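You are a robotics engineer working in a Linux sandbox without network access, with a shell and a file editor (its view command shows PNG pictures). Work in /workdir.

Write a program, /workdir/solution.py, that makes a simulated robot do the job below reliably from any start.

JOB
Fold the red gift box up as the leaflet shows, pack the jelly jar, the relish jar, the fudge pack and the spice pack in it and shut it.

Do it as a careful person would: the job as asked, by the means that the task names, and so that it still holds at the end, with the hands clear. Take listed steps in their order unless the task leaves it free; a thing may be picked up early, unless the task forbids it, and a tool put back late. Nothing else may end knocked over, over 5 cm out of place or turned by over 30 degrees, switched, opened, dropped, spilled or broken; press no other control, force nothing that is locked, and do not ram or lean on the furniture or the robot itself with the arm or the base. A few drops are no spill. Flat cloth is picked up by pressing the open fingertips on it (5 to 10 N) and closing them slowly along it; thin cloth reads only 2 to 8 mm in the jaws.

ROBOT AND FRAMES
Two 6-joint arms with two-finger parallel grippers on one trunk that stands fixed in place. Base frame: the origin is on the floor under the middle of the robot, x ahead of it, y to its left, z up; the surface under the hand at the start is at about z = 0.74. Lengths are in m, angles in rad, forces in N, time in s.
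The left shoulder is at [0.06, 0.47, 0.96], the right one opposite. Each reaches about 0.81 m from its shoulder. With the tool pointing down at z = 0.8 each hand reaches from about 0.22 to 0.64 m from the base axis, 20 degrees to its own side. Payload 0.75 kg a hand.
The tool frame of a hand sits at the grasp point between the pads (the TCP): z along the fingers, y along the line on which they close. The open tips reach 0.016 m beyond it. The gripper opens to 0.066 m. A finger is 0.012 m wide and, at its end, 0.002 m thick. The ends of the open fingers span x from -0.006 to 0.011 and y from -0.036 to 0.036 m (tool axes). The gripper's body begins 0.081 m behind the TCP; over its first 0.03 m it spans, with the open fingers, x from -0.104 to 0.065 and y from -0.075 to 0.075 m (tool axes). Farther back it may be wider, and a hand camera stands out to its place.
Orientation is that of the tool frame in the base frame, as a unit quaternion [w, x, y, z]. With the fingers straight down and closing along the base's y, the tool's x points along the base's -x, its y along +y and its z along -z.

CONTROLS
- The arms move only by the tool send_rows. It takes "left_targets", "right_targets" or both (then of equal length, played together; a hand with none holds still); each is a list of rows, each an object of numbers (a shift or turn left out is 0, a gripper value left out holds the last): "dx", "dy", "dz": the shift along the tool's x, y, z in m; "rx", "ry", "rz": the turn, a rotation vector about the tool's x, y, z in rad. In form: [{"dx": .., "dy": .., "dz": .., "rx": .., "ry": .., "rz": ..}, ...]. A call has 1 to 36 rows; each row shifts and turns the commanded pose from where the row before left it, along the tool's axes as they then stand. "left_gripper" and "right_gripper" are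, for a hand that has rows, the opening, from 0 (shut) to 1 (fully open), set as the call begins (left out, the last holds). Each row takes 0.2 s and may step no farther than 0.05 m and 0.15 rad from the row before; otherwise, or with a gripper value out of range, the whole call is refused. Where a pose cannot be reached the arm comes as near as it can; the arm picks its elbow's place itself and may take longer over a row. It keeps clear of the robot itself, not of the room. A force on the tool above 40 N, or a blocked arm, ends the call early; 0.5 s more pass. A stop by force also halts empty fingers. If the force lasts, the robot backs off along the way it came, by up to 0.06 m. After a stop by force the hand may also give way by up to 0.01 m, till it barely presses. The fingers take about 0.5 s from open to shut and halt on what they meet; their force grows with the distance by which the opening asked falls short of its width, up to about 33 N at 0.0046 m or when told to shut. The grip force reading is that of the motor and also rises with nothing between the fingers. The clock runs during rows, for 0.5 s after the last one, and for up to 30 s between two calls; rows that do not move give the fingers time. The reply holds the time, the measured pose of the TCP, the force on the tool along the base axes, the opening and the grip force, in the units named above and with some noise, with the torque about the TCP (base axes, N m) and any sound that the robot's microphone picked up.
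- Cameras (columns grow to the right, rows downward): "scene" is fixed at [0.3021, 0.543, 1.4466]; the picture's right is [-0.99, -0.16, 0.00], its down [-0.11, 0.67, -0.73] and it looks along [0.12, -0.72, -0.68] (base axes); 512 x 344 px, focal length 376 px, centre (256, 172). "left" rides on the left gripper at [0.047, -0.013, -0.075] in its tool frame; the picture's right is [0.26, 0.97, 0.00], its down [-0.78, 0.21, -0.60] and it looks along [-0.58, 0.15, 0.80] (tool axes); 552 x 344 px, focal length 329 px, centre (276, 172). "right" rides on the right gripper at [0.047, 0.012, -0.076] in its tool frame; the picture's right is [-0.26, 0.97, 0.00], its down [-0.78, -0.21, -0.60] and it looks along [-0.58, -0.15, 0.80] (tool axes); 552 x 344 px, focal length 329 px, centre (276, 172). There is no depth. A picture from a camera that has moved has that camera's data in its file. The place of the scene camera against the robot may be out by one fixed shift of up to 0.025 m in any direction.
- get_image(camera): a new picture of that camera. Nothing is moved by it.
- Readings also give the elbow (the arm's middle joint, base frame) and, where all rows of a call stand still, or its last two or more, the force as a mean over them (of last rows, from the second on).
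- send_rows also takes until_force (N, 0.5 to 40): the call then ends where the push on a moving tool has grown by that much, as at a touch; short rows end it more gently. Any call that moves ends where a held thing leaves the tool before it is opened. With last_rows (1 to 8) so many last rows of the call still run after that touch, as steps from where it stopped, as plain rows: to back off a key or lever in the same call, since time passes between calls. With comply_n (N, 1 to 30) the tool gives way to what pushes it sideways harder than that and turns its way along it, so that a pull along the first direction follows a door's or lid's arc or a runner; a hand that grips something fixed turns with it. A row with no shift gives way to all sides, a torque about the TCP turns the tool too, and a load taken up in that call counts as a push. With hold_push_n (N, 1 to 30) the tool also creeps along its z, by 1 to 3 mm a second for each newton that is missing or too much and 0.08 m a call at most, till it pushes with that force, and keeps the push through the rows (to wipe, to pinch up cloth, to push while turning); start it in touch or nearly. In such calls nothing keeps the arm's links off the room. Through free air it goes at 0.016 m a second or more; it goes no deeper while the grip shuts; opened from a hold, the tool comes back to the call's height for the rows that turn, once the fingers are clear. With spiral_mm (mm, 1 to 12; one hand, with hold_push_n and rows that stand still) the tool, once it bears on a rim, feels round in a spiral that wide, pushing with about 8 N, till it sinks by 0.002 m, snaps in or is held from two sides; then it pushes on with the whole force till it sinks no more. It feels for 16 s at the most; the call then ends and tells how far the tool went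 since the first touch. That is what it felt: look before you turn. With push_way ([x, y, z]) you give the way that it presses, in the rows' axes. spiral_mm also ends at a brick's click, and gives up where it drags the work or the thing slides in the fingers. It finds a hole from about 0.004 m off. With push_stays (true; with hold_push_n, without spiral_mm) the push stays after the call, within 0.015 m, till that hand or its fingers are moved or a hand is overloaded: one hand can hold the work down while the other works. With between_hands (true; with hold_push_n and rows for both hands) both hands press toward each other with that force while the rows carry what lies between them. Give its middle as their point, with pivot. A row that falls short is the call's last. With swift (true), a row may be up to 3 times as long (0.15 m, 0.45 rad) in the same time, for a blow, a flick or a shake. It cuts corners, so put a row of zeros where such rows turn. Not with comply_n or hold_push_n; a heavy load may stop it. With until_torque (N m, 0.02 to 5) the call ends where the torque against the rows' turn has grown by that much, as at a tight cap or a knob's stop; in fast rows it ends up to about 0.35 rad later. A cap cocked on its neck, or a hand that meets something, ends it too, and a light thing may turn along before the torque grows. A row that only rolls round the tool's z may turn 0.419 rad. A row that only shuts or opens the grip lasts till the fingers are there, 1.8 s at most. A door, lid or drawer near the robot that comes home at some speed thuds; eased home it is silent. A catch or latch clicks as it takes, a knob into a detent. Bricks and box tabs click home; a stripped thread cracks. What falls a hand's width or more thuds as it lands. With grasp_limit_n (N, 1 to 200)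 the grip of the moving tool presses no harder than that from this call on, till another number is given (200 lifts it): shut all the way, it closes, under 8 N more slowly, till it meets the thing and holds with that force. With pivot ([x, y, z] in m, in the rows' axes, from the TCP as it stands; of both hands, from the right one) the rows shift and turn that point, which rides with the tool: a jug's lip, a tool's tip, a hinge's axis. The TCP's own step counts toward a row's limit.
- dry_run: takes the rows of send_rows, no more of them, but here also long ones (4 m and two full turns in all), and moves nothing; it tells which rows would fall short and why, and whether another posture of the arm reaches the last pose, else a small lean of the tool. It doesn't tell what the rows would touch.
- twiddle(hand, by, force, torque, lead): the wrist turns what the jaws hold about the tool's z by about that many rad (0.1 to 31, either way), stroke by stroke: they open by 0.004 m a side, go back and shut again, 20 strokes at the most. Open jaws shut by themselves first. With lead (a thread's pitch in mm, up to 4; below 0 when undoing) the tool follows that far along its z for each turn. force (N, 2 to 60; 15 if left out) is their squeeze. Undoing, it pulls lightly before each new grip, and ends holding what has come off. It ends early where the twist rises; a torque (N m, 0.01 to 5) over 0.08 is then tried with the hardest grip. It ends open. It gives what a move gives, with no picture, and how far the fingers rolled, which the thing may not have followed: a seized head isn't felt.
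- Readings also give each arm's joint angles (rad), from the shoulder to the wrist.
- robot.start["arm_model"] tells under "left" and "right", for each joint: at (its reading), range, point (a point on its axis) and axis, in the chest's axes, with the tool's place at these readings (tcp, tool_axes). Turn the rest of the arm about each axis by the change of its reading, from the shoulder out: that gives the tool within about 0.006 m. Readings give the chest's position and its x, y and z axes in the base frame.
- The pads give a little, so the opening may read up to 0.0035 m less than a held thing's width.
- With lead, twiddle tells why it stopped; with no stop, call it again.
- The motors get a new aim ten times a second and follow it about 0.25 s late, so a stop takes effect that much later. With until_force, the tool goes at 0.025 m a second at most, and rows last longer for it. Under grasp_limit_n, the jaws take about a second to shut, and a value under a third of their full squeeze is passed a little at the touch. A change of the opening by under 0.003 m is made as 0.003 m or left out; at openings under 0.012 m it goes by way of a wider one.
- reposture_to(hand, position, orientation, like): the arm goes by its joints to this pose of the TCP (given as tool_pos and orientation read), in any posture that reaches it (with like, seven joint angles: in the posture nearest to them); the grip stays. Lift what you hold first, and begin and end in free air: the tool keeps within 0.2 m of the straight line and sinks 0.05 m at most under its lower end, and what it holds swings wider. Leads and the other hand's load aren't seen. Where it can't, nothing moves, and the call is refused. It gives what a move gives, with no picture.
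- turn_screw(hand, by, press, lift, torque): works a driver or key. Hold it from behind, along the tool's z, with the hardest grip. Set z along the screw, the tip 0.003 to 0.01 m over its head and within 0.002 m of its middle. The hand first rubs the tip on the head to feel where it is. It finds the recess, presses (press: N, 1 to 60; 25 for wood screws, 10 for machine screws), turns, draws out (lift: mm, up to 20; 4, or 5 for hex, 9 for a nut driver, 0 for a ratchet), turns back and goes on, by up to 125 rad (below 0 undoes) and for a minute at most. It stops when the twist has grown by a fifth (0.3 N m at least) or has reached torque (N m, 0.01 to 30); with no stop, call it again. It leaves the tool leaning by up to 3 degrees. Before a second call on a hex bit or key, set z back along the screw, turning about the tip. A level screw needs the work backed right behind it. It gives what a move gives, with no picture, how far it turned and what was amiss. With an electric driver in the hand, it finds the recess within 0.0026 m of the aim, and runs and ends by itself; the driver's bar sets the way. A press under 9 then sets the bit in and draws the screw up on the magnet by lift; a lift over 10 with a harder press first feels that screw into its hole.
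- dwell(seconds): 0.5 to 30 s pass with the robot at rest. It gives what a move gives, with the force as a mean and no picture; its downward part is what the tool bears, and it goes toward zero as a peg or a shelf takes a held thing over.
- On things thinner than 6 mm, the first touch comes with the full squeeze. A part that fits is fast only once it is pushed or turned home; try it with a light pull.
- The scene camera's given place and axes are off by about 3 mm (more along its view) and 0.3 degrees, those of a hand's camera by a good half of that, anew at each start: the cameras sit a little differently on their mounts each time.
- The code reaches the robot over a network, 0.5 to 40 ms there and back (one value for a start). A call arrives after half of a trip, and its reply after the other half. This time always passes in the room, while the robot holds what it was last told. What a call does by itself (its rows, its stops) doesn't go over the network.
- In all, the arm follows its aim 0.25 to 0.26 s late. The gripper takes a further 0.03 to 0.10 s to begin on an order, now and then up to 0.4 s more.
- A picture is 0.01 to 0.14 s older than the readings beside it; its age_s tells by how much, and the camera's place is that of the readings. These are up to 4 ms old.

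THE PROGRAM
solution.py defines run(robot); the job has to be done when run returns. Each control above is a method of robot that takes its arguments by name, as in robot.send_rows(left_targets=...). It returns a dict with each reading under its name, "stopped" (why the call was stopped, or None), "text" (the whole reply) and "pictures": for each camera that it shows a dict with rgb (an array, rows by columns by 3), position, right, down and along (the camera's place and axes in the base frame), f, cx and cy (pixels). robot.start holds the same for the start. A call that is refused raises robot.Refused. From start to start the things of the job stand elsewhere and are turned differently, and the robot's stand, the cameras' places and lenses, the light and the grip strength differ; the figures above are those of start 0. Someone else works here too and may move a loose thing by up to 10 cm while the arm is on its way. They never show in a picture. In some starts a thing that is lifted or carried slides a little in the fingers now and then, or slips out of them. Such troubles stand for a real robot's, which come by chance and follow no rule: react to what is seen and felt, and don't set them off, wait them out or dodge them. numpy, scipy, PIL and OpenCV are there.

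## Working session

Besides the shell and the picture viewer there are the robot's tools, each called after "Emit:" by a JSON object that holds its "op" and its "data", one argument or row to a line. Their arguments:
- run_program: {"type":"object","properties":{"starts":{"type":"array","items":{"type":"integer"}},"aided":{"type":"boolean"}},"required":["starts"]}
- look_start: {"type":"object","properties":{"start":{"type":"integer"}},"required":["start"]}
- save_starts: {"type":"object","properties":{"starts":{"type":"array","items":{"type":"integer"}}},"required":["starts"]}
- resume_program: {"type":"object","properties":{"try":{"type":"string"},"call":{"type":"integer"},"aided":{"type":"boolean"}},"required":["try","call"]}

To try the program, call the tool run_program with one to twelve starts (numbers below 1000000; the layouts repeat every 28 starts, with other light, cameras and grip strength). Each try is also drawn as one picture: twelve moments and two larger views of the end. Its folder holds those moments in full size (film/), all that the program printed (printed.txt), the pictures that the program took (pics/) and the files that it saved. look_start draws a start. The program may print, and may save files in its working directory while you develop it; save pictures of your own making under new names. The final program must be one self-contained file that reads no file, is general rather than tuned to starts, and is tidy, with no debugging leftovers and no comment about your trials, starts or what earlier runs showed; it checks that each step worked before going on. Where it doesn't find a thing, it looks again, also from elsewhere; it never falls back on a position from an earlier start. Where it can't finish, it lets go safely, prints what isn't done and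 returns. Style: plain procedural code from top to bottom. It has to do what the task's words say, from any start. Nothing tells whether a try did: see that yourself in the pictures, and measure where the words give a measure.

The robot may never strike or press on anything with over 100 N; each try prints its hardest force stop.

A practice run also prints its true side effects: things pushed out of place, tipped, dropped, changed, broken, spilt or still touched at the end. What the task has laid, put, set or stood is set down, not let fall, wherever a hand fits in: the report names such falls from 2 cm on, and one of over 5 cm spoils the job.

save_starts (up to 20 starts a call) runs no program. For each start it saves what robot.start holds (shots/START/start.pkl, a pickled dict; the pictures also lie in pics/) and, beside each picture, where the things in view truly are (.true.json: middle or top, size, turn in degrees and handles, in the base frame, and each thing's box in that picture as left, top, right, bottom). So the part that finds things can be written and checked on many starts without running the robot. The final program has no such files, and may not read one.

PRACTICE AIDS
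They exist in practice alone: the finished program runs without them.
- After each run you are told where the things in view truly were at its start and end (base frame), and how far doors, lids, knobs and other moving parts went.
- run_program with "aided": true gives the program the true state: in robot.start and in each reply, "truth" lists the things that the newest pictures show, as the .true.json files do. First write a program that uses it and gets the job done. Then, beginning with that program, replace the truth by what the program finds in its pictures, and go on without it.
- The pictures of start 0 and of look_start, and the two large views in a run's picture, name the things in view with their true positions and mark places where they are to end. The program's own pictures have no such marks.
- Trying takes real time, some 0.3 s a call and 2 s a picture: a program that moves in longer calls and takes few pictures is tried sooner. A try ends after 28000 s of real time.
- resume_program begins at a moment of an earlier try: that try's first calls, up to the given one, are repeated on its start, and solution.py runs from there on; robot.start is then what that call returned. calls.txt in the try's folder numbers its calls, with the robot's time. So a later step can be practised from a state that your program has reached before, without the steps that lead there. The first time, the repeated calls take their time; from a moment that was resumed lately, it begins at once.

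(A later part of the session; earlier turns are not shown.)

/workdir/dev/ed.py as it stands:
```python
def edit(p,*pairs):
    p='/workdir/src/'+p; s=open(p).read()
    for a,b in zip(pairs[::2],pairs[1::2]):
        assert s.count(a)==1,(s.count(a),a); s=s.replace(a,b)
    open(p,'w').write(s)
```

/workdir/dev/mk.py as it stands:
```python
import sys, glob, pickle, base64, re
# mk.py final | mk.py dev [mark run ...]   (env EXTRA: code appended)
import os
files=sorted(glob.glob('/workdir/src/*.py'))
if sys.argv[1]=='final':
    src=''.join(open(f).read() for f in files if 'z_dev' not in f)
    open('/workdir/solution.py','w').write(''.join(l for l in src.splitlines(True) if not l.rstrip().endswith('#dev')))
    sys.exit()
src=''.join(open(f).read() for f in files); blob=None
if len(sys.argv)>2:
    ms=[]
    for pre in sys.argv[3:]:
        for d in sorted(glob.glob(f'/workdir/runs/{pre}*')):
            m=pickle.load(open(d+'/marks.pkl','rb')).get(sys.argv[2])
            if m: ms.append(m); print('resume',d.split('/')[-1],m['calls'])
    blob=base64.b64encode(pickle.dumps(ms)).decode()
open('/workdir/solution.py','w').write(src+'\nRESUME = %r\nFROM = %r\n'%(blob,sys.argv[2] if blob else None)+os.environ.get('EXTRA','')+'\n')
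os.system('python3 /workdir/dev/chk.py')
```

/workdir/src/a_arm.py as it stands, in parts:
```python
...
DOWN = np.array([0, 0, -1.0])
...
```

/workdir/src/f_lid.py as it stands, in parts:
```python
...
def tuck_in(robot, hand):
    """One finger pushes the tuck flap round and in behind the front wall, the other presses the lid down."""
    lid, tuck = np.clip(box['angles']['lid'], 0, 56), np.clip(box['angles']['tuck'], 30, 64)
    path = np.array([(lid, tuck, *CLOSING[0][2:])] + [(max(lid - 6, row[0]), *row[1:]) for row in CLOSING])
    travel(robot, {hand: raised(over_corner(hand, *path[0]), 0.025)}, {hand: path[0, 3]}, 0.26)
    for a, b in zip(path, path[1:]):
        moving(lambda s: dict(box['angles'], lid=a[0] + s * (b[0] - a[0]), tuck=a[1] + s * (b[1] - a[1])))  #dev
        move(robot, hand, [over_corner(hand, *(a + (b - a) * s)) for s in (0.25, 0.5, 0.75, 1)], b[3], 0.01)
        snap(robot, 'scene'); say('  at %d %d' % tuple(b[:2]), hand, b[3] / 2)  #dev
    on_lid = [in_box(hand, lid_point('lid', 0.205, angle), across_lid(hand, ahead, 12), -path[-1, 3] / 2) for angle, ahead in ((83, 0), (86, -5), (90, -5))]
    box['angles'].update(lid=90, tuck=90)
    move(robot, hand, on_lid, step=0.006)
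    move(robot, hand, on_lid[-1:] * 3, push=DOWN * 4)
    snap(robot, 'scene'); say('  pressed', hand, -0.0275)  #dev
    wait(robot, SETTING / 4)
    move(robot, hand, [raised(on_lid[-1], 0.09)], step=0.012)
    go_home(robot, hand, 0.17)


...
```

```bash
cd /workdir; python3 - <<'E'
exec(open('/workdir/dev/ed.py').read())
edit('f_lid.py','on_lid[-1:] * 3, push=DOWN * 4)','on_lid[-1:] * 4, push=DOWN * 9)')
E
grep -v "^$" src/e_items.py
```

```text
# ---------------------------------------------------------------- handling the jars and packs
PAD = np.array([0.0038, 0, 0.008])
SLOTS = {'jelly jar': (0.031, 0.031), 'relish jar': (0.031, -0.031), 'fudge pack': (-0.027, 0.03), 'spice pack': (-0.027, -0.03)}
def hand_for(name):
    return min(HANDS, key=lambda hand: bearing(hand, items[name]['place'])[1] - 0.08 * SIDE[hand] * np.sign(SLOTS[name][1]))
def item_grip(name, place, heading, tilt, back):
    """The pose that holds a thing standing at a place. The tool leans along the heading; its back is turned by `back`."""
    R = yawed(heading) @ lean('left', tilt, 0, back)
    return place + [0, 0, 0.022 if items[name]['size'][2] > 0.03 else 0.013] - R @ PAD, R
def eyeing(grip):
    """The pose from which the hand's camera has the thing of this grip in full view."""
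    return raised(shifted(grip, grip[1] @ [0.025, 0, -0.06]), 0.012)
def opening_for(name):
    return min(FULL_GAP, items[name]['size'][1] + 0.022)
def box_points(placed):
    return np.vstack([EDGES[name][:, :3] @ placed[name][0].T + placed[name][1] for name in PANELS])
def obstacles(name):
    """Points on all that a hand with this thing must keep clear of."""
    card = box_points(box_panels())
    points = [table['leaflet'], card[card[:, 2] > TABLE + 0.02]]
    for other, item in items.items():
        if other != name:
            top = grid(item['place'] + [0, 0, item['size'][2]], 0.036, 0.006)
            points.append(top[outside(item, top) < 0.002])
    return np.vstack(points)
def clearance(pose, opening, points):
    """Roughly how far the fingers and the gripper's body are from the nearest of some points."""
    x, y, z = ((points - pose[0]) @ pose[1]).T
    back = TIP[2] - z
    parts = ([-back, back - 0.1, np.abs(x - 0.002) - 0.007 - 0.33 * back, np.abs(y) - opening / 2 - 0.002 - np.minimum(0.4 * back, 0.026)],
             [0.09 - back, np.abs(x) - 0.036, np.abs(y) - 0.078],
             [0.09 - back, back - 0.12, np.abs(x - 0.048) - 0.018, np.abs(y) - 0.028],
             [0.112 - back, back - 0.17, np.abs(x + 0.07) - 0.04, np.abs(y) - 0.025])
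    return min(np.max(part, 0).min() for part in parts)
def grip_merit(hand, name, place, heading, tilt, back, points):
    """The room round a grip, up to what is enough; None if it is out of reach."""
    pose = item_grip(name, place, heading, tilt, back)
    for q in (posture(hand, other) for other in (raised(pose, 0.08), raised(eyeing(pose), 0.02), drawn_back(pose, -0.01))):
        if q is None or q[5] < 0.25 or abs(q[6]) > 2.85:
            return None
    return min([0.015] + [clearance(other, opening_for(name), points) for other in (pose, raised(pose, 0.04), raised(pose, 0.08), eyeing(pose))])
def best_grip(hand, name, place, yaw, tilts, back):
    """(merit, heading, tilt) of the best grip of a thing at a place; None if there is none. With no yaw, any heading will do."""
    points, straight, found = obstacles(name), bearing(hand, place)[0] + SIDE[hand] * 25, []
    if yaw is None:
        headings = [straight + SIDE[hand] * more for more in (0, 20, -20, 40, -40, 60, 80)]
    else:
        headings = [straight + (yaw - straight + 90) % 180 - 90 + more for more in ((0, 180) if back else (0, 12, -12))]
    for tilt in tilts:
        for heading in headings:
            merit = grip_merit(hand, name, place, heading, tilt, back, points)
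            if merit is not None:
                found.append((merit - 0.0002 * len(found), heading, tilt))
                if merit > 0.012:
                    return found[-1]
    return max(found, default=None)
def grip_in_place(hand, name, tilts, back):
    return best_grip(hand, name, items[name]['place'], None if items[name]['round'] else items[name]['yaw'], tilts, back)
def seek_item(robot, name):
    """Finds a thing that is not where it was thought to be, looking from one place after another."""
    views = []
    for count, places in enumerate((SEARCH[3:0:-1], SEARCH[:1] + SEARCH[4:])):
        views += views_from(robot, places) + [take_view(robot, 'scene')]
        found = locate(views, name, items[name]['place'], 0.55 if count else 0.15)
        say('  sought %s %s' % (name, found and found['place']))  #dev
        if found:
            items[name] = found
            return
    raise Stuck(f'the {name} is not to be found')
def see_item(robot, hand, name, around, span=0.035):
    views = [take_view(robot, hand)]
    return best_match(name, [match(views, name, around, span, tipped) for tipped in stances(name)])
def wide_of_box(hand, pose):
    """The pose, moved out so far that the hand can pass the lid and its wings if they stand."""
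    return shifted(pose, [-0.01, SIDE[hand] * max(0, 0.27 - SIDE[hand] * pose[0][1]) * (box['angles']['back'] > 45), 0])
def reach_over(robot, hand, pose, opening):
    """Takes the empty hand to a pose over the table."""
    if arm[OTHER[hand]]['goal'][0][0] > 0.45:
        go_back(robot, OTHER[hand])
    travel(robot, {hand: wide_of_box(hand, raised(pose, 0.02))}, {hand: opening}, 0.10)
    move(robot, hand, [pose] * 2)
def go_back(robot, hand):
    travel(robot, {hand: wide_of_box(hand, raised(arm[hand]['goal'], 0.01))})
    go_home(robot, hand, 0.11)
def holds(hand):
    return 0.015 < gap(hand) < 0.052
def pick(robot, hand, name, heading, tilt, back):
    """Looks at the thing from close above and takes it. True if it is in the hand; else its place is found anew."""
    item = items[name]
    above = eyeing(item_grip(name, item['place'], heading, tilt, back))
    reach_over(robot, hand, above, opening_for(name))
    seen = see_item(robot, hand, name, item['place'])
    if seen:
        items[name], twist = seen, 0 if seen['round'] else (seen['yaw'] - item['yaw'] + 90) % 180 - 90
        grip = item_grip(name, seen['place'], heading + twist, tilt, back)
        if np.linalg.norm(seen['place'] - item['place']) > 0.015 or seen['tipped'] != item['tipped'] or abs(twist) > 12 or posture(hand, grip) is None:
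            return False
        move(robot, hand, [raised(grip, 0.04), grip, grip], step=0.012)
        if true_pose(hand)[0][2] < grip[0][2] + 0.008:
            move(robot, hand, [grip] * 5, 0, grasp_limit_n=18)
            say('  took ' + name, hand)  #dev
            if holds(hand):
                return True
        move(robot, hand, [grip] * 2 + [above], FULL_GAP, grasp_limit_n=200)
    go_back(robot, hand)
    seek_item(robot, name)
    return False
def carry(robot, hand, poses):
    return drive(robot, {hand: poses}, carrying=True) and holds(hand)
def set_down(robot, hand, pose, height):
    """Lowers the held thing until it stands, lets it go and rises. True if it was held to the last."""
    move(robot, hand, [raised(pose, 0.012)], step=0.015)
    move(robot, hand, [pose, pose], step=0.004)
    say('  down', hand)  #dev
    pose, held = arm[hand]['goal'], holds(hand)
    move(robot, hand, [pose] * 3, max(gap(hand), 0.035) + 0.009, grasp_limit_n=200)
    move(robot, hand, [raised(pose, height)], step=0.015)
    anchor(hand)
    return held
def recover(robot, hand, name):
    """After a carry that was stopped: puts down what is still held, and finds the thing again."""
    if holds(hand):
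        p, R = arm[hand]['goal']
        set_down(robot, hand, (np.array([p[0], p[1], TABLE + 0.03]), R), 0.09)
    move(robot, hand, [arm[hand]['goal']], FULL_GAP, grasp_limit_n=200)
    go_back(robot, hand)
    seek_item(robot, name)
def draw_nearer(robot, hand, name):
    """Slides a thing that can't be gripped where it lies nearer, under the pressed fingertips."""
    top = items[name]['place'] + [0, 0, items[name]['size'][2]]
    pull = 0.06 * unit([0.3, SIDE[hand] * table[hand][0], top[2]] - top)
    reach_over(robot, hand, raised(fingertips_on(hand, top), 0.04), 0)
    move(robot, hand, [fingertips_on(hand, top)] * 3, step=0.008, push=DOWN * 4)
    move(robot, hand, [fingertips_on(hand, top + pull)] * 2, step=0.008, push=DOWN * 5)
    move(robot, hand, [raised(arm[hand]['goal'], 0.07)], FULL_GAP, 0.015)
    say('  drew ' + name, hand)  #dev
    go_back(robot, hand)
    seek_item(robot, name)
def shift_item(robot, hand, name, spot):
    """Stands a thing on another spot of the table, or at least gets nearer to doing so."""
    for tilt in (5, 12, 19, 26, 33):
        start, end = grip_in_place(hand, name, [tilt], 0), best_grip(hand, name, spot, None, [tilt], 0)
        if start and end and (min(start[0], end[0]) > 0.003 or tilt == 33):
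            break
    else:
        draw_nearer(robot, hand, name)
        return
    if not pick(robot, hand, name, start[1], tilt, 0):
        return
    lifted, pose = raised(arm[hand]['goal'], 0.05), item_grip(name, spot, end[1], tilt, 0)
    if not carry(robot, hand, through(hand, [lifted, wide_of_box(hand, lifted), raised(pose, 0.05)], 0.025)):
        recover(robot, hand, name)
        return
    set_down(robot, hand, pose, 0.045)
    move(robot, hand, [eyeing(pose)] * 2)
    items[name] = see_item(robot, hand, name, spot) or dict(items[name], place=spot, yaw=end[1])
def room_from_work(name, spots):
    """How far a thing at each of these spots is from where the blank and the hands will sweep the table, and from behind the box."""
    x, w = spots[:, 0], np.abs(spots[:, 1])
    swept = np.vstack([box_points(placements(box['origin'] + (FLAT_PLACE - box['origin']) * share, yawed((1 - share) * box_yaw()), {}))
                       for share in np.linspace(0, 1, 9)])
    rooms = [np.maximum(x - (0.565 if 'jar' in name else 0.545), w - 0.305), np.maximum(x - 0.46, w - 0.40), w - 0.16,
             cKDTree(swept).query(spots)[0] - 0.005]
    return np.min(rooms, 0) - (0.025 if 'jar' in name else 0.035)
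def parking_spot(hand, name):
    """A spot out of the way that is on the table, within reach and clear of the leaflet and the other things."""
    spots = grid(np.array([0.55, SIDE[hand] * 0.32, TABLE]), 0.13, 0.005).reshape(-1, 3)
    w, distance, (used, edge) = np.abs(spots[:, 1]), bearing(hand, spots)[1], table[hand]
    rooms = [room_from_work(name, spots), 2 * (edge - 0.025 - w), 0.66 - distance, cKDTree(table['leaflet']).query(spots)[0] - 0.05]
    rooms += [np.linalg.norm(spots - item['place'], axis=1) - 0.068 for other, item in items.items() if other != name]
    merit = np.minimum(np.min(rooms, 0), 0.008) - 0.02 * np.maximum(w - used, 0) - 0.01 * distance
    return spots[merit.argmax()]
def clear_table(robot):
    """Stands the jars and packs out of the way of the folding."""
    for _ in range(14):
        in_the_way = [name for name in items if room_from_work(name, items[name]['place'][None])[0] < -0.006]
        if not in_the_way:
            return
        name = max(in_the_way, key=lambda name: items[name]['place'][0])
        hand = hand_for(name)
        shift_item(robot, hand, name, parking_spot(hand, name))
    raise Stuck('the things cannot be put out of the way')
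def in_the_box(place):
    return (np.abs(box['axes'].T @ (place - box['origin']))[:2] < [0.058, 0.085]).all()
def put_in(robot, hand, name, tilt):
    """Carries the held thing round to its slot in the box and sets it down there."""
    slot = box['origin'] + box['axes'] @ [*SLOTS[name], CARD]
    pose = item_grip(name, slot, box_yaw() + SIDE[hand] * 4 * ('jar' in name), tilt, 180)
    above, lifted = raised(pose, 0.08), raised(arm[hand]['goal'], 0.05)
    aside = np.array([0.40, SIDE[hand] * 0.26, lifted[0][2]]), lifted[1]
    beside = shifted(above, box_way(hand, [-0.02, 0.15, 0]))
    if not (carry(robot, hand, through(hand, [lifted, wide_of_box(hand, lifted), aside], 0.025)) and carry(robot, hand, swing(hand, beside) + [beside])):
        recover(robot, hand, name)
        return
    expected = slot + beside[0] - pose[0] + true_pose(hand)[0] - beside[0]
    held = see_item(robot, hand, name, expected, 0.02)
    if held:
        pose = shifted(pose, box['axes'][:, 0] * (box['axes'][:, 0] @ (expected - held['place'])))
    say('  in hand %s' % (held and np.round((held['place'] - expected) * 1000, 1),))  #dev
    if not carry(robot, hand, through(hand, [shifted(raised(pose, 0.08), box_way(hand, [-0.01, 0, 0])), raised(pose, 0.08)], 0.025)):
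        recover(robot, hand, name)
        return
    placed = set_down(robot, hand, pose, 0.08)
    seen = see_item(robot, hand, name, slot)
    move(robot, hand, [beside])
    if seen or placed:
        items[name] = seen or dict(items[name], place=slot, yaw=box_yaw())
    else:
        seek_item(robot, name)
def pack(robot, name):
    """Packs one thing. The hand holds it with the camera ahead, so that the hand's back clears the lid."""
    tilt = 28 if 'jar' in name else 4
    for _ in range(7):
        if in_the_box(items[name]['place']):
            return
        hand = hand_for(name)
        grip = grip_in_place(hand, name, [tilt], 180)
        if not grip or grip[0] < 0.002:
            shift_item(robot, hand, name, np.array([0.42, SIDE[hand] * 0.225, TABLE]))
        elif pick(robot, hand, name, grip[1], tilt, 180):
            put_in(robot, hand, name, tilt)
    if not in_the_box(items[name]['place']):
        raise Stuck(f'the {name} cannot be packed')
def pack_all(robot):
    for name in SIZES:
        square_up(robot, WORK_PLACE, on_wall, 1.7)
        pack(robot, name)
        find_box(robot)
        mark(name)  #dev
```

```bash
cd /workdir; python3 dev/mk.py final; python3 dev/chk.py; wc solution.py; grep -n -E "DEV|TRUTH|truth|#dev|snap\(|say\(|mark\(|open\(|pickle|moving\(" solution.py; python3 -m pyflakes solution.py 2>&1 | head; awk 'length>160' solution.py | wc -l
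```

```text
dups []
unused []
 1723 10814 82965 solution.py
python3.13: No module named pyflakes
0
```

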